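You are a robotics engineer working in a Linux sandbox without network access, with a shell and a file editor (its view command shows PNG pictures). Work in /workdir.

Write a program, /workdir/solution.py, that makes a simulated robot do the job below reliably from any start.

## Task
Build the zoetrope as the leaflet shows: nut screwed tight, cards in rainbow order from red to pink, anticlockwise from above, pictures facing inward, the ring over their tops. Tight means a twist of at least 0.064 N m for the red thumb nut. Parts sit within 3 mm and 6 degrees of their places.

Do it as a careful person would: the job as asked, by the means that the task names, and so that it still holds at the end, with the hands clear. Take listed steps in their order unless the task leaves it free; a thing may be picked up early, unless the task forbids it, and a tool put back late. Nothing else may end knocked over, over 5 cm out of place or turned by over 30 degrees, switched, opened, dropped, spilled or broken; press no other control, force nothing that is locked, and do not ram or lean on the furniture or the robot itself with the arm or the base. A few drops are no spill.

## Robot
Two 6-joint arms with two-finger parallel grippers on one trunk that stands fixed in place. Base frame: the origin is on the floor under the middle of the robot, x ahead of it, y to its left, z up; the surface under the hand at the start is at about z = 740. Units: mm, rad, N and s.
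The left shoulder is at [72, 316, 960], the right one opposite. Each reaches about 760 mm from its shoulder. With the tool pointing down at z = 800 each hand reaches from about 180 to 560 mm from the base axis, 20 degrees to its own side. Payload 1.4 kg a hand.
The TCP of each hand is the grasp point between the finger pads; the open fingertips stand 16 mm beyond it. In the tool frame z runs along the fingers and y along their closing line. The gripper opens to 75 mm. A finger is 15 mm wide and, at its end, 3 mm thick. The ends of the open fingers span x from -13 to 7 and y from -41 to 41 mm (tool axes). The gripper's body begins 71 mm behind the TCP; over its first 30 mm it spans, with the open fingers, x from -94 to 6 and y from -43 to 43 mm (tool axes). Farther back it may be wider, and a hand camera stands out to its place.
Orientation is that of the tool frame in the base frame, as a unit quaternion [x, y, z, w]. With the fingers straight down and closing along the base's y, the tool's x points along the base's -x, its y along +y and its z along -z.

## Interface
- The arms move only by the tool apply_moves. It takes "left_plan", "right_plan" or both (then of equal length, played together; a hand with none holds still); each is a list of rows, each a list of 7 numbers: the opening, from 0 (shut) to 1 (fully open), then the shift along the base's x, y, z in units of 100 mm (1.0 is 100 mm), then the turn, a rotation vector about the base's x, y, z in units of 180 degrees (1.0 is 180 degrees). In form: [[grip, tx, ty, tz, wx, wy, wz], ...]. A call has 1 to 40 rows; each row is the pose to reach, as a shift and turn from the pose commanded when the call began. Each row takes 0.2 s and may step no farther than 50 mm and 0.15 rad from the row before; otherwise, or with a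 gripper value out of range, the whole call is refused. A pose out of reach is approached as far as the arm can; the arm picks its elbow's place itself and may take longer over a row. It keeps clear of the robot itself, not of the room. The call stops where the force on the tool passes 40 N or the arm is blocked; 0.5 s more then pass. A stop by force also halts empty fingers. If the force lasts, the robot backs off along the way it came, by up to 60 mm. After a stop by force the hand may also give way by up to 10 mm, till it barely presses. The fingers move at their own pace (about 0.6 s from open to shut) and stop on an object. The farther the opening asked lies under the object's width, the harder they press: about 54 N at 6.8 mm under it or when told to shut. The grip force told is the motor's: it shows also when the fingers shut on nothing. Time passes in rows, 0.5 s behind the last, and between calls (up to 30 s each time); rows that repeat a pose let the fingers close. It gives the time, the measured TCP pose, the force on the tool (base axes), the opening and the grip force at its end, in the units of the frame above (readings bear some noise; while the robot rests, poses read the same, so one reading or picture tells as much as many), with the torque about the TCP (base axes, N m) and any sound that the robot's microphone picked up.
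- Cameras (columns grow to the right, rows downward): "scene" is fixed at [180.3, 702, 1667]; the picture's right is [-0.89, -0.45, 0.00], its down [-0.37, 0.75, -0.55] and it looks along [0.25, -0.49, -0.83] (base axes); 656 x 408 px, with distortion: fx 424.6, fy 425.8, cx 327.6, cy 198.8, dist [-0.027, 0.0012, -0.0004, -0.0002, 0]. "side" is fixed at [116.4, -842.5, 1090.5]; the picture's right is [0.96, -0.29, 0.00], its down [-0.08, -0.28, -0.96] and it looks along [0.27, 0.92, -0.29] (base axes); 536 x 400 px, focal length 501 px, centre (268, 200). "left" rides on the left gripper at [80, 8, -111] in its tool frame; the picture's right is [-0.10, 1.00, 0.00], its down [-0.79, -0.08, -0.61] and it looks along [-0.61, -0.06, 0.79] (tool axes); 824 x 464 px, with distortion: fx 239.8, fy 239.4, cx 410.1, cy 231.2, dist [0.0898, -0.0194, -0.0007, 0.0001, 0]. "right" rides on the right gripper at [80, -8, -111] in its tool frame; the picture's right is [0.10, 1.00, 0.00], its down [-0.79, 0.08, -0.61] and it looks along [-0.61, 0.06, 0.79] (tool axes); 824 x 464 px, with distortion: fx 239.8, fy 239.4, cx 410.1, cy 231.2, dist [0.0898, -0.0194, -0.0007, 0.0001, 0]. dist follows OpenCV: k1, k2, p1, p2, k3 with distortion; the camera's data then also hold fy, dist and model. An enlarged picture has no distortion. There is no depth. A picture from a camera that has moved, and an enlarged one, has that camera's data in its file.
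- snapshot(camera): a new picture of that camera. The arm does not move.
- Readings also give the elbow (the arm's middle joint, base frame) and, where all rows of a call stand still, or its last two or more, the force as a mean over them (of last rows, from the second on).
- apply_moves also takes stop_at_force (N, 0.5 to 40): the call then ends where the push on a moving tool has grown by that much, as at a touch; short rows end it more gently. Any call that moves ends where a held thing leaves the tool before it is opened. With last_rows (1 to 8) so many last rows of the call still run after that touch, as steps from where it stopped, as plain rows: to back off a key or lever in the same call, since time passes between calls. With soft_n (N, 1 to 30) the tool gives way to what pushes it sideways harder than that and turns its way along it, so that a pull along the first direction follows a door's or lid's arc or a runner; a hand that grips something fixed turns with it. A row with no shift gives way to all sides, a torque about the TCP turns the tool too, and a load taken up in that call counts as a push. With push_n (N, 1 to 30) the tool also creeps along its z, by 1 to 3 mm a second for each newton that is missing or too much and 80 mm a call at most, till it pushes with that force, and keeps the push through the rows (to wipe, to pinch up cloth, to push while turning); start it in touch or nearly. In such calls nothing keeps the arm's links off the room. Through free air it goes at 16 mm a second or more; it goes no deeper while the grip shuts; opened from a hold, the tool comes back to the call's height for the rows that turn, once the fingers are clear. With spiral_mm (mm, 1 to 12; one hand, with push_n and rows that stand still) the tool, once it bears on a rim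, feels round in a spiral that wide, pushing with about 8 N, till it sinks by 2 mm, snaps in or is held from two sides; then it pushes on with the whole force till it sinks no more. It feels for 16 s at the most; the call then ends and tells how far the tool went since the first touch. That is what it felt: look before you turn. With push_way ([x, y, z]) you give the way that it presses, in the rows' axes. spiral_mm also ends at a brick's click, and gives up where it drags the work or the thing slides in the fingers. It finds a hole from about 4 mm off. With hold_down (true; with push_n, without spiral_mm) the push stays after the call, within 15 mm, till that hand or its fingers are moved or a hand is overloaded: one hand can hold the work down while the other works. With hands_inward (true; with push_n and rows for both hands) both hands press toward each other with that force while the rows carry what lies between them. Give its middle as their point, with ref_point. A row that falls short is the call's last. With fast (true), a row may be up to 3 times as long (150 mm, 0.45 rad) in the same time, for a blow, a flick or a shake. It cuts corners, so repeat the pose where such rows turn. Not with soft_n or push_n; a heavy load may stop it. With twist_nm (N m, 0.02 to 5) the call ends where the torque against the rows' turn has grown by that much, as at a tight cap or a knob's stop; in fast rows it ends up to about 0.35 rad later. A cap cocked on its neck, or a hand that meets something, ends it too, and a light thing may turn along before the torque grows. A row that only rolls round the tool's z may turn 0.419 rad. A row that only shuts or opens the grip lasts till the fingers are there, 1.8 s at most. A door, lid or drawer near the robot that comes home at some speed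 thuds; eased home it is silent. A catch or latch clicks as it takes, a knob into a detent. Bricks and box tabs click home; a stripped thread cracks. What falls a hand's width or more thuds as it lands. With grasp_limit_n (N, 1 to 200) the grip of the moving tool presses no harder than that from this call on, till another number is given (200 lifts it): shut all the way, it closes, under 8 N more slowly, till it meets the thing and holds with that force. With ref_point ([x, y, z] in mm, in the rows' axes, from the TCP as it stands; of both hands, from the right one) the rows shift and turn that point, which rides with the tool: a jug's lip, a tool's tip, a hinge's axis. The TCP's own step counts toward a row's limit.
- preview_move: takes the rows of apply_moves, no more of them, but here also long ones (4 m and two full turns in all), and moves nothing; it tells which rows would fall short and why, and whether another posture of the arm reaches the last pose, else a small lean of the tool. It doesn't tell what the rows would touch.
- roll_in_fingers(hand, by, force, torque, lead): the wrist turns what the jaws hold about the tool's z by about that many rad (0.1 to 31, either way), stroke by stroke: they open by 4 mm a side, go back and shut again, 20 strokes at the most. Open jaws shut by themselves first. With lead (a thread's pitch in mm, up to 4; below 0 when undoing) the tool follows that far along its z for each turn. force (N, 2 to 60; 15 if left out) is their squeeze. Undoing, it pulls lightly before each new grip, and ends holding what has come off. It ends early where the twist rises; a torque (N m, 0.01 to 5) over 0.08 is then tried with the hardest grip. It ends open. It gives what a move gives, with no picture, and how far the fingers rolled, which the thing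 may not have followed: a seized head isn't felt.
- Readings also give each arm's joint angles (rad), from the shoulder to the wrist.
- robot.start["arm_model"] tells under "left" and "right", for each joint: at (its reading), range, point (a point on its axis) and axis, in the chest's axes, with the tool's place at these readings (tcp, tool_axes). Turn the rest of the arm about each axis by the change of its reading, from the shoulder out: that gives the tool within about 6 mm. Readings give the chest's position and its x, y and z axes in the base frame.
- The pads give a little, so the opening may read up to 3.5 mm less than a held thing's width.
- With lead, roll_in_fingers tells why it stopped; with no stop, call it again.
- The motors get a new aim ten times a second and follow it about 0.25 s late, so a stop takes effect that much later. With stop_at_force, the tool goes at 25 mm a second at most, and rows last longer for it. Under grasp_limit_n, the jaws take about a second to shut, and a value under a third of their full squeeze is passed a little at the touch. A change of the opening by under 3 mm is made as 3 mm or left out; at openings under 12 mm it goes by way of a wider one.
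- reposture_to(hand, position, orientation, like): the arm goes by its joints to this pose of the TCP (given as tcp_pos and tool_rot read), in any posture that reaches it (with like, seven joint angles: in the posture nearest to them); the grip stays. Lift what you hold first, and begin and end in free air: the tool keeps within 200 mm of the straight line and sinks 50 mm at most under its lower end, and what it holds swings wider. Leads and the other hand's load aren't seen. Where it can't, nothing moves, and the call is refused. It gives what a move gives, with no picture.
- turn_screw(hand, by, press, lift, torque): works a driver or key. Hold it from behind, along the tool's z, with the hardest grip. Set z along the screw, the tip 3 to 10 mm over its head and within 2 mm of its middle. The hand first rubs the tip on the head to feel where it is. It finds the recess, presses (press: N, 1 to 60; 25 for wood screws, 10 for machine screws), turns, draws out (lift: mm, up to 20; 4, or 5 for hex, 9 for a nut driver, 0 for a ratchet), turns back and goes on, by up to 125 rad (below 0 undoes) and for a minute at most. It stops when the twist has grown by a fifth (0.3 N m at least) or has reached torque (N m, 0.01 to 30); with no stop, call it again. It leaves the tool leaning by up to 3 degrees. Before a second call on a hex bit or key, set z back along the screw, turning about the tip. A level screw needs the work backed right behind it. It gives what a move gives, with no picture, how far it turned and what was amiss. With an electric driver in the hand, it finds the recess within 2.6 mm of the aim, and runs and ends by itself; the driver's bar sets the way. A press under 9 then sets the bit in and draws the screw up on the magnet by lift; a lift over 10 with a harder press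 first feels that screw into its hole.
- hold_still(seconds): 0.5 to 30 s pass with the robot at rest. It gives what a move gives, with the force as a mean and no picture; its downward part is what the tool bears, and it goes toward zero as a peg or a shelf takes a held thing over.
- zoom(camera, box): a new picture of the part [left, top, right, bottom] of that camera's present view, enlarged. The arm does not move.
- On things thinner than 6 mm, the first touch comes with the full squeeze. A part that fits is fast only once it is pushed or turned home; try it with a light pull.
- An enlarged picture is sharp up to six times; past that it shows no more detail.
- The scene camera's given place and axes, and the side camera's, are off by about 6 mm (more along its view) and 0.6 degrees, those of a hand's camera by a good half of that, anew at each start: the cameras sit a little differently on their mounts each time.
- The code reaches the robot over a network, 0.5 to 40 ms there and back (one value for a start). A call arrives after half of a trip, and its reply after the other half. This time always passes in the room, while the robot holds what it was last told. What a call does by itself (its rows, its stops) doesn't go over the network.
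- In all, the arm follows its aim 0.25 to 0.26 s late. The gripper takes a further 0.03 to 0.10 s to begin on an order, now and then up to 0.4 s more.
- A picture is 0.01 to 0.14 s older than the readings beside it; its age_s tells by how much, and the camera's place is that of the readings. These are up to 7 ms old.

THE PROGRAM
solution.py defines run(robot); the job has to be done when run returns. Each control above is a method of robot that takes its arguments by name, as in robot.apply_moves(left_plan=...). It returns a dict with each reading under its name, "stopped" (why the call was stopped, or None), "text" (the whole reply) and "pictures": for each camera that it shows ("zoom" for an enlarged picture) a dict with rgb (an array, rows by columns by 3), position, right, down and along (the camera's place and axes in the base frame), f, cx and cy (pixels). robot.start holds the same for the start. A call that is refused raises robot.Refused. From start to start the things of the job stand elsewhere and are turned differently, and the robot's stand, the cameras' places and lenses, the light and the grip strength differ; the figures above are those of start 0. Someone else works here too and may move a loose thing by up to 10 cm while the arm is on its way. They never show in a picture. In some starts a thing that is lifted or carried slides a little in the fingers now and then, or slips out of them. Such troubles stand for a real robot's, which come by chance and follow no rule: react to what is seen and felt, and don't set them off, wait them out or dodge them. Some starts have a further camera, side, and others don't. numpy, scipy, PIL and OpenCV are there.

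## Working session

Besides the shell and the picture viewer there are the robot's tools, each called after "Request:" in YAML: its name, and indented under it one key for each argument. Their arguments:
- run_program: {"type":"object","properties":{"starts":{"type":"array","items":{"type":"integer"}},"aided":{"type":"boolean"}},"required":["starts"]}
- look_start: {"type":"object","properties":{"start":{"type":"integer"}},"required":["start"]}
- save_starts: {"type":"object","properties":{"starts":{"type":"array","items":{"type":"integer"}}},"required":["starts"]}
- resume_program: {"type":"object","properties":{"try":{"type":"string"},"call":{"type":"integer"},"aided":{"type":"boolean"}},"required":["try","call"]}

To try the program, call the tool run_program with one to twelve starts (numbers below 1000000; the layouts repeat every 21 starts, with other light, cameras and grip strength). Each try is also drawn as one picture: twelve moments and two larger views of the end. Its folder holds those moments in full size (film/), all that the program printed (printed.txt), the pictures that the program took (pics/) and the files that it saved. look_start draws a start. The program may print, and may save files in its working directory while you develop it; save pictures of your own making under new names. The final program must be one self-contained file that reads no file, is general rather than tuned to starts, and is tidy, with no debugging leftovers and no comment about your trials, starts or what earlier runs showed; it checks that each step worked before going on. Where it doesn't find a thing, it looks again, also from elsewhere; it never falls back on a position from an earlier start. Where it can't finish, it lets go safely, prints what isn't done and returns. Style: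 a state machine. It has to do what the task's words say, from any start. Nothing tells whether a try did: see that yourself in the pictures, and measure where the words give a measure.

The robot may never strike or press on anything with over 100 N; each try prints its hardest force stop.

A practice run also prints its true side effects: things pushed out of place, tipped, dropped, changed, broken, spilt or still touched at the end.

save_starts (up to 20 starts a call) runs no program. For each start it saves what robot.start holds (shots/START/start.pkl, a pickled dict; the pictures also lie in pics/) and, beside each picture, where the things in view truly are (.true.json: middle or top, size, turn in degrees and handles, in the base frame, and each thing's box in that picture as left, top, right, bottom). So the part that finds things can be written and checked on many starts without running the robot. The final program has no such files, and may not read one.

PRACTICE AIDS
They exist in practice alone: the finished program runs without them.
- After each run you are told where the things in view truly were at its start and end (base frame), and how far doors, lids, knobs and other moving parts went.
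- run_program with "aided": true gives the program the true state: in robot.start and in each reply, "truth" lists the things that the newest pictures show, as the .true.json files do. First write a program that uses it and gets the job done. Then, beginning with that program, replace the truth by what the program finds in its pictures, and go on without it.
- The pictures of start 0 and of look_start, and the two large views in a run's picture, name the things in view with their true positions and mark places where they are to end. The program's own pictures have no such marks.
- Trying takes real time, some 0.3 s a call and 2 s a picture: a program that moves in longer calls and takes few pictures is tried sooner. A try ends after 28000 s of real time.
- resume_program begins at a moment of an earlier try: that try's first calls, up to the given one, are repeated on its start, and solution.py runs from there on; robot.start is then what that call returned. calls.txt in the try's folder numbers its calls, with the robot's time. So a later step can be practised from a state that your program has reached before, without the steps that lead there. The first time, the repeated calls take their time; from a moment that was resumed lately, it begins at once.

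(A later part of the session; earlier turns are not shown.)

```bash
cd /workdir && cat src/20_picture.py src/25_shapes.py
```

```text
# ---------------------------------------------------------------- pictures and edges

# Ways in which the colour changes when an outline is crossed outward. Weights that sum
# to zero act on logarithms, so shadows and colour casts do not show in them.
LIGHTER = np.array([1, 1, 1]) / 3
WARMER = np.array([1.0, 0, -1])
LESS_RED = np.array([-1.0, 1, 0])
WIDEST_VIEW = 1.8
# The squared number of spreads beyond which a fit is not believed.
UNLIKELY = 22


class Picture:
    """A picture from a hand camera, with its lens and its pose."""

    def __init__(self, data):
        self.image = cv2.GaussianBlur(data["rgb"].astype(np.float32), (0, 0), 0.7)
        self.height, self.width = self.image.shape[:2]
        self.read_pose = frame(data["position"], nearest_rotation([data[k] for k in ("right", "down", "along")]).T)
        self.focal = np.array([data["f"], data.get("fy", data["f"])])
        self.centre = np.array([data["cx"], data["cy"]]) - 0.5
        self.distortion = data.get("dist", [0] * 5)

    def locate(self):
        """Works out the true pose and what the hand hides, by the arm's present calibration."""
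        in_tool = self.arm.camera_in_tool()
        self.tool = self.arm.tool(self.joints)
        self.pose = self.tool @ in_tool
        self.blind, self.screens = [], []
        for corners in finger_corners(self.opening) + [body_corners(self.opening)]:
            seen = carry(inverse(in_tool), corners)
            self.blind.append(Hull(seen[:, :2] / seen[:, 2:]))

    def screened_by(self, things, subject=None):
        """Leaves out from now on what these things hide. The subject's main body hides nothing."""
        self.screens = [(solid, inverse(thing.pose) @ self.pose) for thing in things
                        for solid in thing.kind.solids[thing.kind.bodies if thing is subject else 0:]]
        return self

    def pixels(self, seen):
        """Pixel positions of points in the camera's frame."""
        depth = np.maximum(seen[..., 2], 1.0)
        x, y = seen[..., 0] / depth, seen[..., 1] / depth
        k1, k2, p1, p2, k3 = self.distortion
        r2 = x * x + y * y
        capped = np.minimum(r2, WIDEST_VIEW ** 2)
        gain = 1 + capped * (k1 + capped * (k2 + capped * k3))
        bent = [x * gain + 2 * p1 * x * y + p2 * (r2 + 2 * x * x), y * gain + p1 * (r2 + 2 * y * y) + 2 * p2 * x * y]
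        return np.stack(bent, -1) * self.focal + self.centre

    def pixel_of(self, point):
        return self.pixels(carry(inverse(self.pose), point))

    def on_table(self, pixel, z=TABLE + 8):
        """The point at a height that shows at a pixel."""
        slopes = np.zeros(2)
        for _ in range(20):
            slopes += (pixel - self.pixels(np.r_[slopes, 1] * 100)) / self.focal * 0.8
        ray = self.pose[:3, :3] @ np.r_[slopes, 1]
        return self.pose[:3, 3] + ray * (z - self.pose[2, 3]) / min(ray[2], -0.05)

    def shows(self, seen, margin=0.015):
        """Which points in the camera's frame are in the picture and not behind the hand."""
        slopes = seen[..., :2] / np.maximum(seen[..., 2:], 1.0)
        pixels = self.pixels(seen)
        shown = (seen[..., 2] > 20) & (np.linalg.norm(slopes, axis=-1) < WIDEST_VIEW)
        shown &= ((pixels > 3) & (pixels < (self.width - 4, self.height - 4))).all(-1)
        for hull in self.blind if margin is not None else []:
            shown &= hull.distance(slopes) > margin
        for solid, camera in self.screens:
            shown &= ~solid.hides(camera[:3, 3], carry(camera, seen), 1.2)
        return shown

    def sample(self, pixels):
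        grid = pixels.reshape(len(pixels), -1, 2).astype(np.float32)
        colours = cv2.remap(self.image, grid, None, cv2.INTER_LINEAR, borderMode=cv2.BORDER_REPLICATE)
        return colours.reshape(*pixels.shape[:-1], 3)

    def colours(self, points):
        """Logarithmic colours at points of the room, and which of them are in view."""
        seen = carry(inverse(self.pose), points)
        return np.log(self.sample(self.pixels(seen)) + 6), self.shows(seen)

    def edge_offsets(self, pixels, normals, change, reach):
        """Distance to the best edge along each normal, and that edge's strength."""
        places = np.arange(-reach - 1.5, reach + 1.51, 0.5)
        across = pixels[:, None] + places[None, :, None] * normals[:, None]
        along = (normals[:, ::-1] * (1, -1))[:, None]
        profile = sum(self.sample(across + k * along) for k in (-1, 0, 1)) / 3
        if abs(change.sum()) < 1e-6:
            signal = np.log(profile + 10) @ change
        else:
            signal = profile @ change
            signal /= np.abs(signal).max(1, keepdims=True) + 10
        slope, places = (signal[:, 3:] - signal[:, :-3]) / 1.5, (places[3:] + places[:-3]) / 2
        before, peak, after = slope[:, :-2], slope[:, 1:-1], slope[:, 2:]
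        strength = np.where((peak >= before) & (peak >= after), peak, 0)
        offsets = places[1:-1] + 0.25 * (before - after) / np.minimum(before - 2 * peak + after, -1e-9)
        best = np.arange(len(pixels)), np.argmax(strength * np.exp(-0.5 * (places[1:-1] / (1.2 * reach)) ** 2), 1)
        return offsets[best], strength[best]


class Outline:
    """Points on an edge of a thing, their tangents, a point on the inner side, and the colour change."""

    def __init__(self, points, tangents, inner, change):
        self.points, self.change = np.array(points, float), change
        self.tangents = np.broadcast_to(np.array(tangents, float), self.points.shape)
        self.inner = np.broadcast_to(np.array(inner, float), self.points.shape)

    def only(self, keep):
        return Outline(self.points[keep], self.tangents[keep], self.inner[keep], self.change)


def joined(outlines):
    parts = [np.vstack([getattr(o, key) for o in outlines]) for key in ("points", "tangents", "inner")]
    return Outline(*parts, outlines[0].change)


def segment(start, end, count, inner, change, margin=0.1):
    start, end = np.array(start, float), np.array(end, float)
    shares = np.linspace(margin, 1 - margin, count)[:, None] if count > 1 else np.array([[0.5]])
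    return Outline(start + shares * (end - start), (end - start) / np.linalg.norm(end - start), inner, change)


def ring_points(radius, z, count, phase=0.0):
    angles = phase + (np.arange(count) + 0.5) * 2 * math.pi / count
    return np.c_[radius * np.cos(angles), radius * np.sin(angles), np.broadcast_to(z, count)]


def circle(radius, z, count, change):
    points = ring_points(radius, z, count)
    return Outline(points, np.cross(UP, points) / radius, (0, 0, z), change)


def turned(profile, eye, count, change):
    """Contour of a turned shape. Its profile runs up the outside, as corners (radius, z)."""
    profile, parts = np.array(profile, float), []
    spokes = ring_points(1, 0, count, heading(eye))
    runs = np.diff(profile, axis=0)
    normals = [run[1] * spokes - run[0] * UP for run in runs / np.linalg.norm(runs, axis=1)[:, None]]
    for (radius, z), before, after in zip(profile[1:], normals, normals[1:]):
        points = radius * spokes + z * UP
        on_contour = ((eye - points) * before).sum(1) * ((eye - points) * after).sum(1) < 0
        parts.append(Outline(points, np.cross(UP, spokes), points - before - after, change).only(on_contour))
    return joined(parts)


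def box_contour(size, eye, counts, change, odd_face=None):
    """Contour of a box that stands on the origin, leaving out a face of another colour."""
    half = np.array(size) / 2
    middle, parts = half * UP, []
    faces = {(axis, side): side * half[axis] * np.eye(3)[axis] for axis in range(3) for side in (-1, 1)}
    shown = [(axis, side) for axis, side in faces
             if side * (eye - middle)[axis] > half[axis] and (axis, side) != odd_face]
    for face, other in itertools.product(shown, faces):
        if other not in shown and other[0] != face[0]:
            axis = 3 - face[0] - other[0]
            point, run = middle + faces[face] + faces[other], faces[axis, 1]
            parts.append(segment(point - run, point + run, counts[axis], middle + faces[face], change,
                                 0.05 if half[axis] > 5 else 0.35))
    return joined(parts)


class Sighting:
    """Points of one thing, and the lines in one picture on which they were seen."""

    def __init__(self, picture, points, targets, normals, expected=0):
        self.picture, self.expected = picture, expected
        self.points, self.targets, self.normals = points, targets, normals

    @classmethod
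    def of_edges(cls, picture, in_camera, outlines, reach, margin=0.015):
        found, expected = [(np.zeros((0, 3)), np.zeros((0, 2)), np.zeros((0, 2)))], 0
        for outline in outlines(inverse(in_camera)[:3, 3]):
            outline = outline.only(picture.shows(carry(in_camera, outline.points), margin))
            if not len(outline.points):
                continue
            expected += len(outline.points)
            pixels, ahead, inner = (picture.pixels(carry(in_camera, p)) for p in (
                outline.points, outline.points + 0.2 * outline.tangents, outline.inner))
            normals = (ahead - pixels)[:, ::-1] * (1, -1)
            normals /= np.linalg.norm(normals, axis=1)[:, None] + 1e-9
            normals *= np.sign(((pixels - inner) * normals).sum(1))[:, None]
            offsets, strength = picture.edge_offsets(pixels, normals, outline.change, reach)
            keep = strength > 0.018
            found.append((outline.points[keep], (pixels + offsets[:, None] * normals)[keep], normals[keep]))
        return cls(picture, *(np.vstack(part) for part in zip(*found)), expected)

    @classmethod
    def of_middle(cls, picture, pixel):
        return cls(picture, np.array([8 * UP] * 2), np.array([pixel] * 2), np.eye(2))

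    def misses(self, in_camera, shift=0.0):
        return ((self.picture.pixels(carry(in_camera, self.points) + shift) - self.targets) * self.normals).sum(1)

    def normal_equations(self, in_camera, tolerance):
        """Robust least squares for a small motion of the thing in its own frame."""
        misses = self.misses(in_camera)
        slopes = np.stack([self.misses(in_camera, 0.05 * in_camera[:3, k]) - misses for k in range(3)], 1) / 0.05
        jacobian = np.c_[slopes, np.cross(self.points, slopes)]
        weights = 1 / (1 + (misses / tolerance) ** 2) ** 2 / (1 + len(misses) / 30) / max(0.4, tolerance / 2) ** 2
        return jacobian.T @ (jacobian * weights[:, None]), jacobian.T @ (misses * weights)

    def pulled(self, in_camera, step, prior, tolerances):
        """The small motion of the thing that suits the lines best, starting from `step`."""
        for tolerance in tolerances:
            matrix, vector = self.normal_equations(in_camera @ nudge(step), tolerance)
            step = step - np.linalg.solve(matrix + prior, vector + prior @ step)
        return step

    def hits(self, in_camera, within):
        return int((np.abs(self.misses(in_camera)) < within).sum())


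def firmness(spread, pivot):
    """Weights against small motions of a thing whose pose is good to `spread` at a point of it."""
    scaled = into_frame(frame(pivot)) / np.array(spread, float)[:, None]
    return scaled.T @ scaled


class Fit:
    """Pose of a thing by its edges, from a guess that is good to `spread` along the thing's axes.

    The edges are sought within `reach` mm of the guess, then of places round it. `shown` is
    the number of their points that are in view, and `share` the part of these that was met.
    """

    def __init__(self, picture, guess, outlines, spread, reach, margin=0.015, camera=None, pivot=(0, 0, 0)):
        in_camera = inverse(picture.pose if camera is None else camera) @ guess
        middle = np.vstack([outline.points for outline in outlines(inverse(in_camera)[:3, 3])]).mean(0)
        scale = picture.focal[0] / np.linalg.norm(carry(in_camera, middle))
        prior, self.share = firmness(spread, pivot), -1.0
        for start in [np.zeros(3), *ring_points(reach, 0, 8, math.pi / 8)]:
            step = np.r_[start @ in_camera[:3, :3], 0, 0, 0]
            for pixels in np.geomspace(max(3.0, reach * scale * (0.6 if start.any() else 1)), 2.5, 5):
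                sighting = Sighting.of_edges(picture, in_camera @ nudge(step), outlines, pixels, margin)
                step = sighting.pulled(in_camera, step, prior, (pixels, pixels / 2, pixels / 3))
            share = sighting.hits(in_camera @ nudge(step), max(1.2, 0.3 * scale)) / max(8, sighting.expected)
            if not start.any() or (share > self.share + 0.08 and step @ prior @ step < UNLIKELY):
                self.pose, self.step, self.share, self.shown = guess @ nudge(step), step, share, sighting.expected
            if self.share > 0.85:
                break


def finger_outlines(opening):
    """Contour of both fingers as their own camera sees them."""
    parts = []
    for side in (-1, 1):
        def at(x, thick, z):
            return x, side * (opening / 2 + thick), z
        runs = [(at(5.44, 0.6, TIP), at(5.44, 2.2, TIP), 3), (at(5.44, 2.78, TIP), at(5.37, 7.67, -11.2), 10),
                (at(5.37, 7.67, -11.2), at(5.45, 21.73, -45), 8), (at(4.5, 0, TIP), at(-6, 0, 15.9), 5),
                (at(-7.05, 0, 15.87), at(-30.3, 0.52, -12), 10)]
        parts += [segment(a, b, count, at(0, 2, -5), LIGHTER) for a, b, count in runs]
    return lambda eye: [joined(parts)]


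# ---------------------------------------------------------------- the parts' shapes
# Each part's frame has its origin under its middle and z up. A card's picture faces its y.

SLOT_APOTHEM, SLOT_LENGTH, SLOT_WIDTH, SLOT_DEPTH, DISC_TOP = 67.1, 46.6, 3.2, 15.0, 17.9
RACK_SIZE, RACK_SLOTS, RACK_FLOOR, RACK_PLAY = (270.0, 50.0, 18.0), (-99.0, -33.0, 33.0, 99.0), 5.0, 7 * DEG
CARD_SIZE = (46.0, 2.75, 85.0)
SPINDLE_TIP = 115.0


def stand_outlines(eye):
    return [turned([(0, 0), (60.8, 0), (62, 1.2), (62, 12.4), (60.8, 13.6), (14, 28)], eye, 144, -WARMER)]


def turntable_outlines(eye):
    return [turned([(0, 0), (76, 0), (77, 1), (77, 16.8), (75.9, 17.9), (0, 17.9)], eye, 48, WARMER)]


def slot_pose(index):
    """A slot's mouth in the turntable's frame, turned as its card is to stand."""
    return upright(0, 0, DISC_TOP, index * math.pi / 4) @ upright(SLOT_APOTHEM, 0, 0, math.pi / 2)


def slot_outlines(indices):
    corners = np.array([(-1, -1, 0), (1, -1, 0), (1, 1, 0), (-1, 1, 0)]) * (SLOT_LENGTH / 2, SLOT_WIDTH / 2, 0)
    outline = joined([segment(*carry(slot_pose(index), corners[[i, i - 1]]), (2, 8)[i % 2], slot_pose(index)[:3, 3],
                              LIGHTER, (0.35, 0.04)[i % 2]) for index in indices for i in range(4)])
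    return lambda eye: [outline]


def ring_outlines(eye):
    return [turned([(68, 0), (79, 0), (79.5, 0.5), (79.5, 15), (78.5, 16), (59.5, 16), (58.6, 15.1), (58.6, 0),
                    (68, 0)], eye, 48, LIGHTER)]


def collar_outlines(eye):
    return [turned([(0, 0), (10.1, 0), (10.75, 0.65), (10.75, 11.35), (10.1, 12), (0, 12)], eye, 24, -WARMER)]


def nut_outlines(eye):
    return [turned([(0, 4.7), (13.35, 4.7), (13.35, 12.9), (12.65, 14), (0, 14)], eye, 64, LESS_RED)]


def rack_outlines(eye):
    return [box_contour(RACK_SIZE, eye, (16, 4, 2), -WARMER)]


def card_outlines(change):
    return lambda eye: [box_contour(CARD_SIZE, eye, (10, 3, 16), change, (1, 1))]


def drum(*profile):
    """A convex turned shape, given its corners as (radius, z)."""
    return Hull(np.vstack([ring_points(1.02 * radius, z, 16) for radius, z in profile]))


def block(length, width, height):
    return Hull(box_corners((-length / 2, length / 2), (-width / 2, width / 2), (0, height)))


def hoop(inner, outer, height):
    """A ring as convex pieces."""
    rims = [ring_points(radius, z, 12) for radius in (inner, 1.03 * outer) for z in (0, height)]
    return [Hull([rim[i - k] for rim in rims for k in (0, 1)]) for i in range(12)]


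def lathe(*profile):
    """Points on a turned shape, given its corners as (radius, z)."""
    points = []
    for start, end in zip(profile, profile[1:]):
        for radius, z in np.linspace(start, end, 2 + int(math.dist(start, end) / 8)):
            points.append(ring_points(radius, z, max(6, int(radius))))
    return np.vstack(points)


def slab(length, width, height):
    """Points on the top and the sides of a box that stands on the origin."""
    spans = [np.linspace(low, high, 2 + int((high - low) / 8))
             for low, high in ((-length / 2, length / 2), (-width / 2, width / 2), (0, height))]
    points = box_corners(*spans)
    return points[(np.abs(points) >= np.array([length / 2, width / 2, height]) - 0.01).any(1)]


class Kind:
    """How a kind of thing looks and how it is held.

    The first `bodies` of its solids carry its outlines. The fingers close on `width`,
    with their tips at the height `floor`.
    """

    def __init__(self, material, radii, outlines, surface, solids, width=0.0, floor=0.0, bodies=1):
        self.material, (self.inner, self.outer) = material, radii
        self.outlines, self.surface, self.solids, self.bodies = outlines, surface, solids, bodies
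        self.width, self.floor = width, floor
        self.height = surface[:, 2].max()
        self.corners = np.vstack([solid.corners for solid in solids])


KINDS = {
    "stand": Kind("wood", (0, 62), stand_outlines,
                  lathe((62, 0), (62, 13), (14, 28), (14, 40), (4, 40), (4, SPINDLE_TIP)),
                  [drum((62, 0), (62, 13), (14, 28)), drum((14, 28), (14, 40)), drum((4, 40), (4, SPINDLE_TIP))],
                  8, 75),
    "turntable": Kind("white", (0, 77), turntable_outlines, lathe((77, 0), (77, 18), (16, 18), (16, 40), (4, 40)),
                      [drum((77, 0), (77, 18)), drum((16, 18), (16, 40))], 32, 22),
    "ring": Kind("black", (58, 80), ring_outlines, lathe((58, 0), (58, 16), (80, 16), (80, 0)),
                 hoop(58, 80, 16), 21, 3, bodies=12),
    "collar": Kind("brass", (3, 11), collar_outlines, lathe((11, 0), (11, 12), (4, 12)),
                   [drum((11, 0), (11, 12))], 22, 3),
    "nut": Kind("red", (0, 14), nut_outlines, lathe((9, 0), (14, 4), (14, 14), (3, 14)),
                [drum((9, 0), (14, 4), (14, 14))], 28, 4),
    "rack": Kind("wood", (0, 137), rack_outlines, slab(*RACK_SIZE), [block(*RACK_SIZE)]),
    "card": Kind(None, (0, 23), None, slab(*CARD_SIZE), [block(*CARD_SIZE)], 3, 65),
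}


class Thing:
    """A thing and its pose. The things of one `group` stand on each other and move as one."""

    def __init__(self, name, pose):
        self.name, self.kind, self.pose = name, KINDS[name], pose
        self.label, self.colour, self.group = name, None, [self]

    @property
    def place(self):
        return self.pose[:3, 3]

    @property
    def resting(self):
        """Its pose, with its group set upright on the table."""
        base = self.group[0].pose
        return level(base, TABLE) @ inverse(base) @ self.pose

    @property
    def surface(self):
        return carry(self.pose, self.kind.surface)

    def move_to(self, pose):
        motion = pose @ inverse(self.pose)
        for member in self.group:
            member.pose = motion @ member.pose

    def leave(self):
        if self is not self.group[0]:
            self.group.remove(self)
            self.group = [self]

    def join(self, other, pose):
        """Comes to stand on another thing, at a pose in that one's frame."""
        self.leave()
        self.pose, self.group = other.pose @ pose, other.group
        self.group.append(self)
```

```bash
cd /workdir && cat src/30_chart.py src/50_bench.py
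```

```text
# ---------------------------------------------------------------- finding things by colour

CELL = 3.0
GRID = np.stack(np.broadcast_arrays(np.arange(240, 830, CELL)[:, None], np.arange(-560, 800, CELL), TABLE + 8), -1)
# From logarithms of red, green and blue to a tone: red over green, green over blue, brightness.
TO_TONE = np.array([[1, -1, 0], [0, 1, -1], [1 / 3, 1 / 3, 1 / 3]]).T
# Tones of the materials against the table's: lower and upper bounds.
MATERIALS = {
    "table": ((-0.05, -0.09, -0.8), (0.06, 0.09, 0.5)),
    "wood": ((0.14, 0.10, -0.8), (0.42, 0.48, 0.6)),
    "brass": ((0.04, 0.42, -1.6), (0.42, 2.5, 0.6)),
    "red": ((0.55, -0.6, -1.6), (2.5, 0.2, 0.5)),
    "white": ((-0.2, -0.36, -0.6), (-0.05, -0.13, 0.9)),
    "black": ((-0.25, -0.55, -3.0), (0.02, -0.12, -0.65)),
}


def table_tone(tones, start):
    """The commonest tone near a first guess."""
    centre = np.array(start[:2])
    for width in (0.15, 0.1, 0.06, 0.04, 0.03):
        weights = np.exp(-0.5 * ((tones[:, :2] - centre) ** 2).sum(1) / width ** 2) + 1e-12
        centre = weights @ tones[:, :2] / weights.sum()
    return np.r_[centre, np.percentile(tones[weights >= 0.5 * weights.max(), 2], 60)]


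def is_made_of(material, tones):
    low, high = MATERIALS[material]
    return ((tones > low) & (tones < high)).all(-1)


def annulus(inner, outer):
    span = np.arange(-math.ceil(outer / CELL), math.ceil(outer / CELL) + 1) * CELL
    radii = np.hypot(span[:, None], span)
    return ((radii >= inner) & (radii <= outer)).astype(np.float32)


def peaks(score, least, spacing):
    """Places and heights of the highest separate peaks."""
    score, found = score.copy(), []
    while score.max() > least and len(found) < 6:
        place = GRID[np.unravel_index(score.argmax(), score.shape)]
        distances = np.linalg.norm(GRID - place, axis=-1)
        top = (distances < spacing / 2) & (score > 0.92 * score.max())
        found.append((GRID[top].mean(0), float(score.max())))
        score[distances < spacing] = 0
    return found


class Chart:
    """A picture laid flat on the table, sorted by material."""

    def __init__(self, picture, height=0.0):
        colours, self.shown = picture.colours(GRID + height * UP)
        self.tones = colours @ TO_TONE
        middle = self.shown & (GRID[..., 0] > 320) & (GRID[..., 0] < 640)
        rays = picture.pose[:3, 3] - GRID
        self.steepness = (rays[..., 2] / np.linalg.norm(rays, axis=-1)) ** 4
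        if middle.sum() > 300:
            picture.arm.table_tone = table_tone(self.tones[middle][::3], picture.arm.table_tone)
        self.tones -= picture.arm.table_tone

    def share(self, material, kernel):
        """The material's share under a kernel, and how much of the kernel is in view."""
        kernel = kernel / kernel.sum()
        matter = (is_made_of(material, self.tones) & self.shown).astype(np.float32)
        total, seen = (cv2.filter2D(m, -1, kernel, borderType=cv2.BORDER_CONSTANT)
                       for m in (matter, self.shown.astype(np.float32)))
        return total / np.maximum(seen, 0.05), seen

    def find(self, kind, least, bare=True):
        """Where a round thing lies, on the bare table or among others."""
        material, inner, outer = kind.material, kind.inner, kind.outer
        inside, seen = self.share(material, annulus(inner, outer))
        around, around_seen = self.share("table", annulus(outer + 12, outer + 24))
        beyond = self.share(material, annulus(outer + 2, outer + 14))[0]
        score = (inside - beyond) * (np.clip(around / 0.6, 0, 1) ** 2 if bare else 1)
        score *= np.clip(seen / 0.7, 0, 1) * np.clip(around_seen / 0.5, 0, 1)
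        return peaks(score, least, max(24.0, 1.5 * outer))


def table_room(pictures, things):
    """For each cell, how far it is from the table's edge and from whatever else is on it but the things."""
    charts = [Chart(picture, -8.0) for picture in pictures]
    weights = [chart.shown * chart.steepness for chart in charts]
    bare = sum(w * is_made_of("table", chart.tones) for w, chart in zip(weights, charts)) > 0.4 * sum(weights) + 1e-3
    bare = cv2.morphologyEx(bare.astype(np.uint8), cv2.MORPH_OPEN, np.ones((5, 5), np.uint8))
    _, labels, sizes, _ = cv2.connectedComponentsWithStats(bare)
    main = np.argwhere((sizes[:, cv2.CC_STAT_AREA] > 1500)[labels] & (bare > 0))
    top = cv2.fillConvexPoly(np.zeros_like(bare), cv2.convexHull(main[:, ::-1].astype(np.int32)), 1)
    for thing in things:
        local = np.abs(carry(inverse(thing.pose), GRID)[..., :2])
        if thing.name == "rack":
            bare |= (local < np.array(RACK_SIZE[:2]) / 2 + 45).all(-1)
        else:
            bare |= np.linalg.norm(local, axis=-1) < thing.kind.outer + 25
    usable = cv2.morphologyEx(bare, cv2.MORPH_CLOSE, np.ones((9, 9), np.uint8)) & top
    return cv2.distanceTransform(np.pad(usable, 1), cv2.DIST_L2, 5)[1:-1, 1:-1] * CELL


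# ---------------------------------------------------------------- telling the cards apart

# The cards in rainbow order, with their tones against white.
RAINBOW = {"red": (1.1, 0.13), "orange": (0.64, 1.07), "yellow": (0.21, 1.3), "green": (-0.59, 0.68),
           "teal": (-0.87, 0.0), "blue": (-0.3, -0.55), "purple": (0.5, -0.75), "pink": (0.5, -0.2)}
WHITE = np.array([-0.1, -0.22])
FACE = box_corners(np.arange(-15, 16, 3), (0,), np.arange(21, 80, 2))


def read_face(card, pictures, things):
    """A card's tone, and a number that is above zero if its picture faces its y."""
    readings, weights = [np.zeros(3)], [1e-9]
    for picture in pictures:
        colours, shown = picture.screened_by(things, card).colours(carry(card.pose, FACE))
        if shown.mean() > 0.9:
            eye = carry(inverse(card.pose), picture.pose[:3, 3]) - FACE.mean(0)
            tones = (colours[shown] @ TO_TONE - picture.arm.table_tone)[:, :2] - WHITE
            strength = np.linalg.norm(tones, axis=1)
            pictured = np.median(strength) < 0.55 * np.percentile(strength, 96)
            side = np.sign(eye[1]) * (1 if pictured else -1)
            readings.append(np.r_[tones[strength >= np.percentile(strength, 93)].mean(0), side])
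            weights.append((1e5 * abs(eye[1]) / np.linalg.norm(eye) ** 3) ** 3)
    reading = np.average(readings, 0, weights)
    return reading[:2], reading[2]


def name_cards(cards, pictures, things):
    """Gives each card its colour and turns its frame to its picture."""
    tones, sides = zip(*(read_face(card, pictures, things) for card in cards))
    misses = np.linalg.norm(np.array(tones)[:, None] - np.array(list(RAINBOW.values())), axis=-1)
    for index, choice in zip(*linear_sum_assignment(misses ** 2)):
        card, colour = cards[index], list(RAINBOW)[choice]
        if misses[index, choice] > 0.6 * np.linalg.norm(RAINBOW[colour]) or abs(sides[index]) < 0.3:
            raise Trouble(f"the {colour} card is not clearly seen")
        card.colour, card.label = colour, colour + " card"
        card.pose = card.pose @ upright(0, 0, 0, 0 if sides[index] > 0 else math.pi)


def card_change(colour):
    """How the colour changes from a card to the pale things behind it."""
    change = np.linalg.solve(TO_TONE.T, np.r_[np.array([0.1, 0.15]) - RAINBOW[colour], 0])
    return 1.2 * change / np.linalg.norm(change)


# ---------------------------------------------------------------- a card seen edge on

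def first_step(picture, pixels, change, least):
    """The first sharp change of colour along a line of pixels half a pixel apart, or None."""
    across = (pixels[-1] - pixels[0])[::-1] * (1, -1) / math.dist(pixels[-1], pixels[0])
    profile = np.log(picture.sample(pixels[:, None] + np.outer((-2, 0, 2), across)).mean(1) + 25)
    sharp = (profile[10:-6] - profile[6:-10]) / 2 - (profile[16:] - profile[:-16]) / 8
    strength = np.linalg.norm(sharp, axis=1) if change is None else sharp @ change
    strong = np.flatnonzero(strength > max(least, (0.99 if change is LIGHTER else 0.5) * strength.max()))
    if not len(strong):
        return None
    peak = strong[0] + np.argmax(strength[strong[0]:strong[0] + 12])
    weights = np.clip(strength - 0.6 * strength[peak], 0, None) * (np.abs(np.arange(len(strength)) - peak) < 4)
    return weights @ pixels[8:-8] / weights.sum()


def card_corners(picture, pose, change):
    """Where the narrow side of a card begins, where it bends into the top, and where the top ends."""
    in_camera = inverse(picture.pose) @ pose
    side, half, top = math.copysign(1, inverse(in_camera)[0, 3]), CARD_SIZE[0] / 2, CARD_SIZE[2]
    runs = [([(half, 50), (half, 0), (half, -34)], change, 0.015),
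            ([(half, top - 22), (half, top), (half - 14, top)], LIGHTER, 0.005),
            ([(16 - half, top), (-half, top), (-18 - half, top)], None, 0.04)]
    found = [(np.zeros((0, 3)), np.zeros((0, 2)), np.zeros((0, 2)))]
    for run, sign, least in runs:
        points = np.array([(side * x, 0, z) for x, z in run])
        start, corner, end = picture.pixels(carry(in_camera, points))
        pixels = np.vstack([np.linspace(a, b, max(12, int(2 * math.dist(a, b))), endpoint=False)
                            for a, b in ((start, corner), (corner, end))])
        target = first_step(picture, pixels, sign, least)
        if target is not None and picture.shows(carry(in_camera, points[1:2]), None)[0]:
            found.append((points[1:2], target[None], (end - start)[None] / math.dist(start, end)))
    return Sighting(picture, *(np.vstack(part) for part in zip(*found)))


def fit_card(picture, card, guesses, across, within, pivot):
    """The best fit of a card by its long edges and its corners.

    `across` is the spread of its shift across its plane and of its lean and turn, `within`
    that of its shift along its width and height and of its turn in its plane.
    """
    change, spread = card_change(card.colour), (1e-3, across[0], 1e-3, across[1], 1e-5, across[2])
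    prior, best = firmness((within[0], 1e-3, within[1], 1e-5, within[2], 1e-5), pivot), None
    for guess in guesses:
        pose = Fit(picture, guess, card_outlines(change), spread, 5, 0.005, pivot=pivot).pose
        corners, in_camera = card_corners(picture, pose, change), inverse(picture.pose) @ pose
        step = corners.pulled(in_camera, np.zeros(6), prior / 1000, (60, 60, 60))
        if step @ prior @ step > UNLIKELY:
            step = corners.pulled(in_camera, np.zeros(6), prior, (60, 30, 12, 5, 2, 1))
        fit = Fit(picture, pose @ nudge(step), card_outlines(change), spread, 2, 0.005, pivot=pivot)
        if best is None or fit.share > best.share + 0.15:
            best = fit
        if best.share > 0.75:
            break
    return best
# ---------------------------------------------------------------- moving and looking among the things

# Views of the survey: bearing from the arm's base toward its own side, radius, height, tilt, roll.
SURVEY = {
    "left": [(28, 360, 1000, 5, 0), (12, 450, 930, 0, -90), (0, 450, 950, 10, 0), (0, 330, 1000, 0, 0),
             (-30, 400, 925, 0, 85), (-28, 450, 950, 10, 20), (-38, 330, 990, 0, 0), (-48, 430, 930, 0, -40),
             (-22, 440, 925, 0, -80)],
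    "right": [(5, 330, 1000, 0, 0), (-5, 440, 925, 0, 85), (-12, 450, 950, 10, 0), (-32, 330, 990, 0, 0),
              (-42, 470, 950, 15, -10), (-48, 430, 930, 0, -40), (-22, 440, 925, 0, -80)],
}
WELL_SEEN = 0.5
# How loosely a card stands across its plane and within it (see fit_card).
IN_RACK, IN_SLOT = ((4, 0.04, 0.025), (4, 2.5, 0.008)), ((0.5, 0.03, 0.01), (0.5, 4, 0.005))
# At this height over the table, a hand or its load clears whatever may have been put in its way.
CRUISING_HEIGHT = SPINDLE_TIP + 10


class Bench:
    """The things on the table, ways for the hands among them, and looks at them."""

    def __init__(self, arms):
        self.arms, self.things, self.unseen, self.room = arms, [], [], None
        self.rim_to_slots = np.zeros(3)

    def named(self, name):
        return [thing for thing in self.things if thing.name == name]

    def nearest_arms(self, point):
        return sorted(self.arms, key=lambda arm: arm.distance(point))

    def holder(self, thing):
        return next((arm for arm in self.arms if arm.load in thing.group), None)

    def obstacles(self, skip=()):
        return np.vstack([np.zeros((1, 3))] + [thing.surface for thing in self.things
                                               if thing not in skip and not self.holder(thing)])

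    def places(self, room, every=5):
        """Places on the table, every so many cells, that have this much of it all round them."""
        return GRID[::every, ::every][self.room[::every, ::every] > room] - 8 * UP

    # -- ways

    @staticmethod
    def gap(solids, pose, obstacles):
        """Least distance of solids that ride on a pose from the obstacles."""
        near = carry(inverse(pose), obstacles[np.linalg.norm(obstacles - pose[:3, 3], axis=1) < 280])
        return min(solid.distance(near).min(initial=100.0) for solid in solids)

    @staticmethod
    def headroom(solids, pose):
        return min(carry(pose, solid.corners)[:, 2].min() for solid in solids) - TABLE

    def travel(self, arm, goal, grip=None):
        """Takes the hand and its load to a pose by the lowest way that is clear. The grip changes on the way down."""
        end = arm.solve(goal)
        if end is None:
            raise Trouble(f"the {arm.name} arm cannot reach its next pose")
        self.park(self.arms[1 - self.arms.index(arm)])
        grip, obstacles = arm.grip if grip is None else grip, self.obstacles()
        load = [Hull(carry(arm.hold, solid.corners)) for solid in arm.load.kind.solids] if arm.load else []
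        before = hand_solids(round(arm.opening)) + load
        after = before if arm.load else hand_solids(round(grip))

        def room(solids, pose):
            return min(self.gap(solids, pose, obstacles), self.headroom(solids, pose) - 12)

        def slack(stations):
            poses, across = [arm.tool(joints) for joints in arm.through(stations, 14)], len(arm.through(stations[:2], 14))
            return min((room(before if row < across else after, pose)
                        - min(18, *(gap + 0.15 * apart(pose[:3, 3], at) for at, gap in ends))
                        for row, pose in enumerate(poses)), default=0)

        ends, ways = [(pose[:3, 3], room(solids, pose) - 2) for solids, pose in ((before, arm.aimed), (after, goal))], []
        far = apart(arm.aimed[:3, 3], goal[:3, 3]) > 60
        heights = [pose[2, 3] + far * max(0, CRUISING_HEIGHT - self.headroom(before, pose)) for pose in (arm.aimed, goal)]
        for lift in (0, 25, 50, 80, 110, 140, 180, 220):
            stations = [arm.above(joints, max(height, min(heights) + lift))
                        for joints, height in zip((arm.aim, end), heights)] + [end]
            ways.append((slack(stations), stations))
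            if ways[-1][0] >= 0:
                break
        least, stations = max(ways, key=lambda way: way[0])
        if least < -8:
            raise Trouble(f"the {arm.name} hand has no clear way")
        arm.parked, arm.way_out, low = False, None, far and self.headroom(after, goal) < 60
        if low or grip != arm.grip:
            arm.go_through(stations[:2])
            stations = stations[2:]
        if low:
            self.glance(arm, goal[:3, 3])
        arm.go_through(stations, grip)

    def park(self, arm):
        if not arm.parked:
            arm.go_through([arm.above(arm.aim, 990), arm.within_reach(arm.polar(arm.side * 45 * DEG, 300, 990))])
            arm.parked, arm.way_out = True, None

    def view(self, arm, bearing, radius, z, tilt=0.0, roll=0.0):
        """A picture from high up, with the arm well short of its full stretch."""
        pose = arm.polar(bearing, np.clip(radius, 230, 470), z, tilt, roll)
        self.travel(arm, arm.tool(arm.within_reach(pose)), FULL_OPENING)
        return arm.snapshot()

    # -- the survey

    def survey(self, aside):
        """Calibrates the arms and finds the table and all things on it, with the views turned by an angle."""
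        pictures = []
        for arm in self.arms:
            for bearing, radius, z, tilt, roll in SURVEY[arm.name]:
                pictures.append(self.view(arm, arm.side * bearing * DEG + aside, radius, z, tilt * DEG,
                                          arm.side * roll * DEG))
                if len(pictures) % 3 == 1 and not arm.camera_shift.any():
                    calibrate_fingers(arm, arm.close_up(carry(arm.pose, box_corners((-20, 8), (-62, 62), (-45, 28)))))
        for picture in pictures:
            picture.locate()
        self.things = calibrate(self.arms, pictures)
        missing = [name for name, count in {**ROUND_PARTS, "rack": 2}.items() if len(self.named(name)) < count]
        if missing:
            raise Trouble("not found: " + ", ".join(missing))
        room = table_room(pictures, self.things)
        for rack in self.named("rack"):
            arm = self.nearest_arms(rack.place)[0]
            pictures.append(self.view(arm, arm.bearing(rack.place) + aside, arm.distance(rack.place) - 70, 930, 12 * DEG))
            for along in RACK_SLOTS:
                self.things.append(Thing("card", np.eye(4)))
                self.things[-1].join(rack, frame((along, 0, RACK_FLOOR)))
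        name_cards(self.named("card"), pictures, self.things)
        self.room = room

    # -- looks

    def close_up(self, arm, thing, border=14.0):
        """An enlarged picture of a thing, without what the others hide."""
        if arm.load:
            arm.load.move_to(arm.pose @ arm.hold)
        middle = thing.surface.mean(0)
        spokes = thing.surface - middle
        spokes *= 1 + border / np.linalg.norm(spokes, axis=1, keepdims=True)
        return arm.close_up(middle + spokes).screened_by(self.things, thing)

    def look(self, arm, thing, reach=8.0):
        """Corrects the pose of a thing, and of all that it stands with. Tells whether it was there."""
        picture = self.close_up(arm, thing, reach + 6)
        depth = 0.8 if thing.name in ("rack", "nut") else 2.0
        spread = (reach, reach, depth, 0.005, 0.005, 0.03 if thing.name == "rack" else 1e-4)
        fit = Fit(picture, thing.resting, thing.kind.outlines, spread, reach)
        if thing.name == "turntable" and len(thing.group) > 1 and fit.share > 0.3:
            fit = self.fit_slots(picture, thing, fit)
        if fit.share > WELL_SEEN:
            thing.move_to(fit.pose)
        return fit.share > WELL_SEEN

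    def peek(self, arm, thing):
        """Corrects the pose of a thing that is mostly hidden by the load, by what shows of it."""
        fit = Fit(self.close_up(arm, thing), thing.pose, thing.kind.outlines, (2, 2, 0.3, 1e-3, 1e-3, 1e-4), 4)
        if fit.share > WELL_SEEN:
            thing.move_to(fit.pose)
        elif fit.shown > 8:
            self.confirm(arm, thing)

    def fit_slots(self, picture, turntable, rim):
        """Refines the fit of the mounted turntable on its empty slots, or by what they told when last seen."""
        cards = [thing for thing in turntable.group if thing.colour]
        empty = [index for index in range(8)
                 if all(apart(carry(turntable.pose @ slot_pose(index), UP), card.place) > 20 for card in cards)]

        def brightness(yaw):
            middles = np.vstack([carry(slot_pose(index), np.outer(range(-22, 23, 4), (1, 0, 0))) for index in empty])
            colours, shown = picture.colours(carry(rim.pose @ upright(0, 0, 0, yaw), middles))
            return colours[shown].mean() if shown.sum() > 2 else np.inf

        for widest in ((5, 22) if cards else (22,)) if empty else ():
            guess = rim.pose @ upright(0, 0, 0, min(np.linspace(-widest, widest, 45) * DEG, key=brightness))
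            slots = Fit(picture, guess, slot_outlines(empty), (1.5, 1.5, 1.5, 0.008, 0.008, 0.03), 2)
            if slots.share > WELL_SEEN:
                self.rim_to_slots = slots.pose[:3, 3] - rim.pose[:3, 3]
                return slots
        rim.pose = shifted(rim.pose, self.rim_to_slots)
        return rim

    def standing_card(self, arm, card, across, within):
        """The pose in which a card is seen to stand, leaning either way in its slot, or None."""
        guesses = [level(card.pose) @ tipped(7 * UP, tip) for tip in (0, RACK_PLAY, -RACK_PLAY)]
        fit = fit_card(self.close_up(arm, card), card, guesses, across, within, 7 * UP)
        return fit.pose if fit.share > WELL_SEEN else None

    def look_at_load(self, arm):
        """Measures how the load sits in the fingers. A card can only have slid and turned between them."""
        thing, picture = arm.load, self.close_up(arm, arm.load, 10.0)
        pivot = (thing.kind.floor + 6) * UP
        if thing.colour:
            plane = np.array([(1, 0, 1), (0, 1, 0), (1, 0, 1)])
            pinched = picture.tool @ frame(arm.hold[:3, 3] * plane[0], nearest_rotation(arm.hold[:3, :3] * plane))
            guesses = [pinched @ frame(pivot, turn((0, angle * DEG, 0))) @ frame(-pivot) for angle in (0, 8, -8)]
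            fit = fit_card(picture, thing, guesses, (0.4, 0.01, 0.003), (3, 3, 0.05), pivot)
        else:
            fit = Fit(picture, picture.tool @ arm.hold, thing.kind.outlines, (3, 3, 3, 0.02, 0.05, 1e-4), 5, 0.005,
                      pivot=pivot)
        if fit.share < WELL_SEEN:
            raise Trouble(f"the {thing.label} does not sit well in the fingers")
        arm.hold = inverse(picture.tool) @ fit.pose

    # -- things that are not where they were

    def glance(self, arm, place):
        """Makes sure that no part has come to lie near a place unseen."""
        chart = Chart(arm.snapshot())
        for name in ROUND_PARTS:
            loose = [thing for thing in self.named(name) if thing is thing.group[0] and not self.holder(thing)]
            for spot, _ in chart.find(KINDS[name], 0.55) if loose else ():
                if apart(spot, place) < 220 and all(apart(spot, thing.place) > 18 + thing.kind.outer / 5
                                                    for thing in self.named(name)):
                    thing = min(loose, key=lambda thing: apart(thing.place, spot))
                    before = thing.place
                    if self.found_at(arm, thing, upright(*spot[:2])) and apart(before, thing.place) > 10:
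                        raise Trouble(f"the {thing.label} has been moved")

    def found_at(self, arm, thing, pose):
        before = thing.pose
        thing.move_to(pose)
        if self.look(arm, thing, 12.0):
            return True
        thing.move_to(before)
        return False

    def find_in(self, picture, thing):
        """Seeks a thing in a wide picture. Tells whether it was found."""
        height, yaw = thing.resting[2, 3], heading(thing.pose[:3, 0])
        chart = Chart(picture, height - TABLE)
        if thing.name == "rack":
            guesses = [upright(*rack.place, yaw + wrap(heading(rack.pose[:3, 0]) - yaw, math.pi))
                       for rack in find_racks([chart], self.named("stand")[0])]
        else:
            guesses = [upright(*place[:2], height, yaw)
                       for place, _ in chart.find(thing.kind, 0.2) + chart.find(thing.kind, 0.3, False)]
        twins = [other for other in self.named(thing.name) if other is not thing]
        return any(self.found_at(picture.arm, thing, guess)
                   for guess in [thing.resting] + sorted(guesses, key=lambda pose: apart(pose[:3, 3], thing.place))
                   if all(apart(guess[:3, 3], twin.place) > 20 or twin in thing.group for twin in twins))

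    def free_arm(self, point):
        return next(arm for arm in self.nearest_arms(point) if not arm.load)

    def find_again(self, thing):
        """Looks for a thing from ever other places."""
        arm = self.free_arm(thing.place)
        for bearing, short, z in ((0, 90, 960), (14, 140, 980), (-14, 140, 980), (0, 0, 960), (35, 90, 980),
                                  (-35, 90, 980)):
            radius = arm.distance(thing.place) - short
            if self.find_in(self.view(arm, arm.bearing(thing.place) + bearing * DEG, radius, z, 12 * DEG), thing):
                return
        raise Trouble(f"the {thing.label} is not to be seen")

    def confirm(self, arm, thing):
        """Looks at a thing. If it is not there, it is noted as unseen and the step is given up."""
        if not self.look(arm, thing):
            self.unseen.append(thing)
            raise Trouble(f"the {thing.label} is not where it was")

    def sight(self, arm, thing):
        """Confirms a thing, or a card and what it stands in. Returns the pose in which it is seen."""
        self.confirm(arm, next(base for base in thing.group if base.name in ("rack", "turntable")) if thing.colour else thing)
        pose = self.standing_card(arm, thing, *IN_RACK) if thing.colour else thing.pose
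        if pose is None:
            raise Trouble(f"the {thing.label} is not in its slot")
        return pose
```

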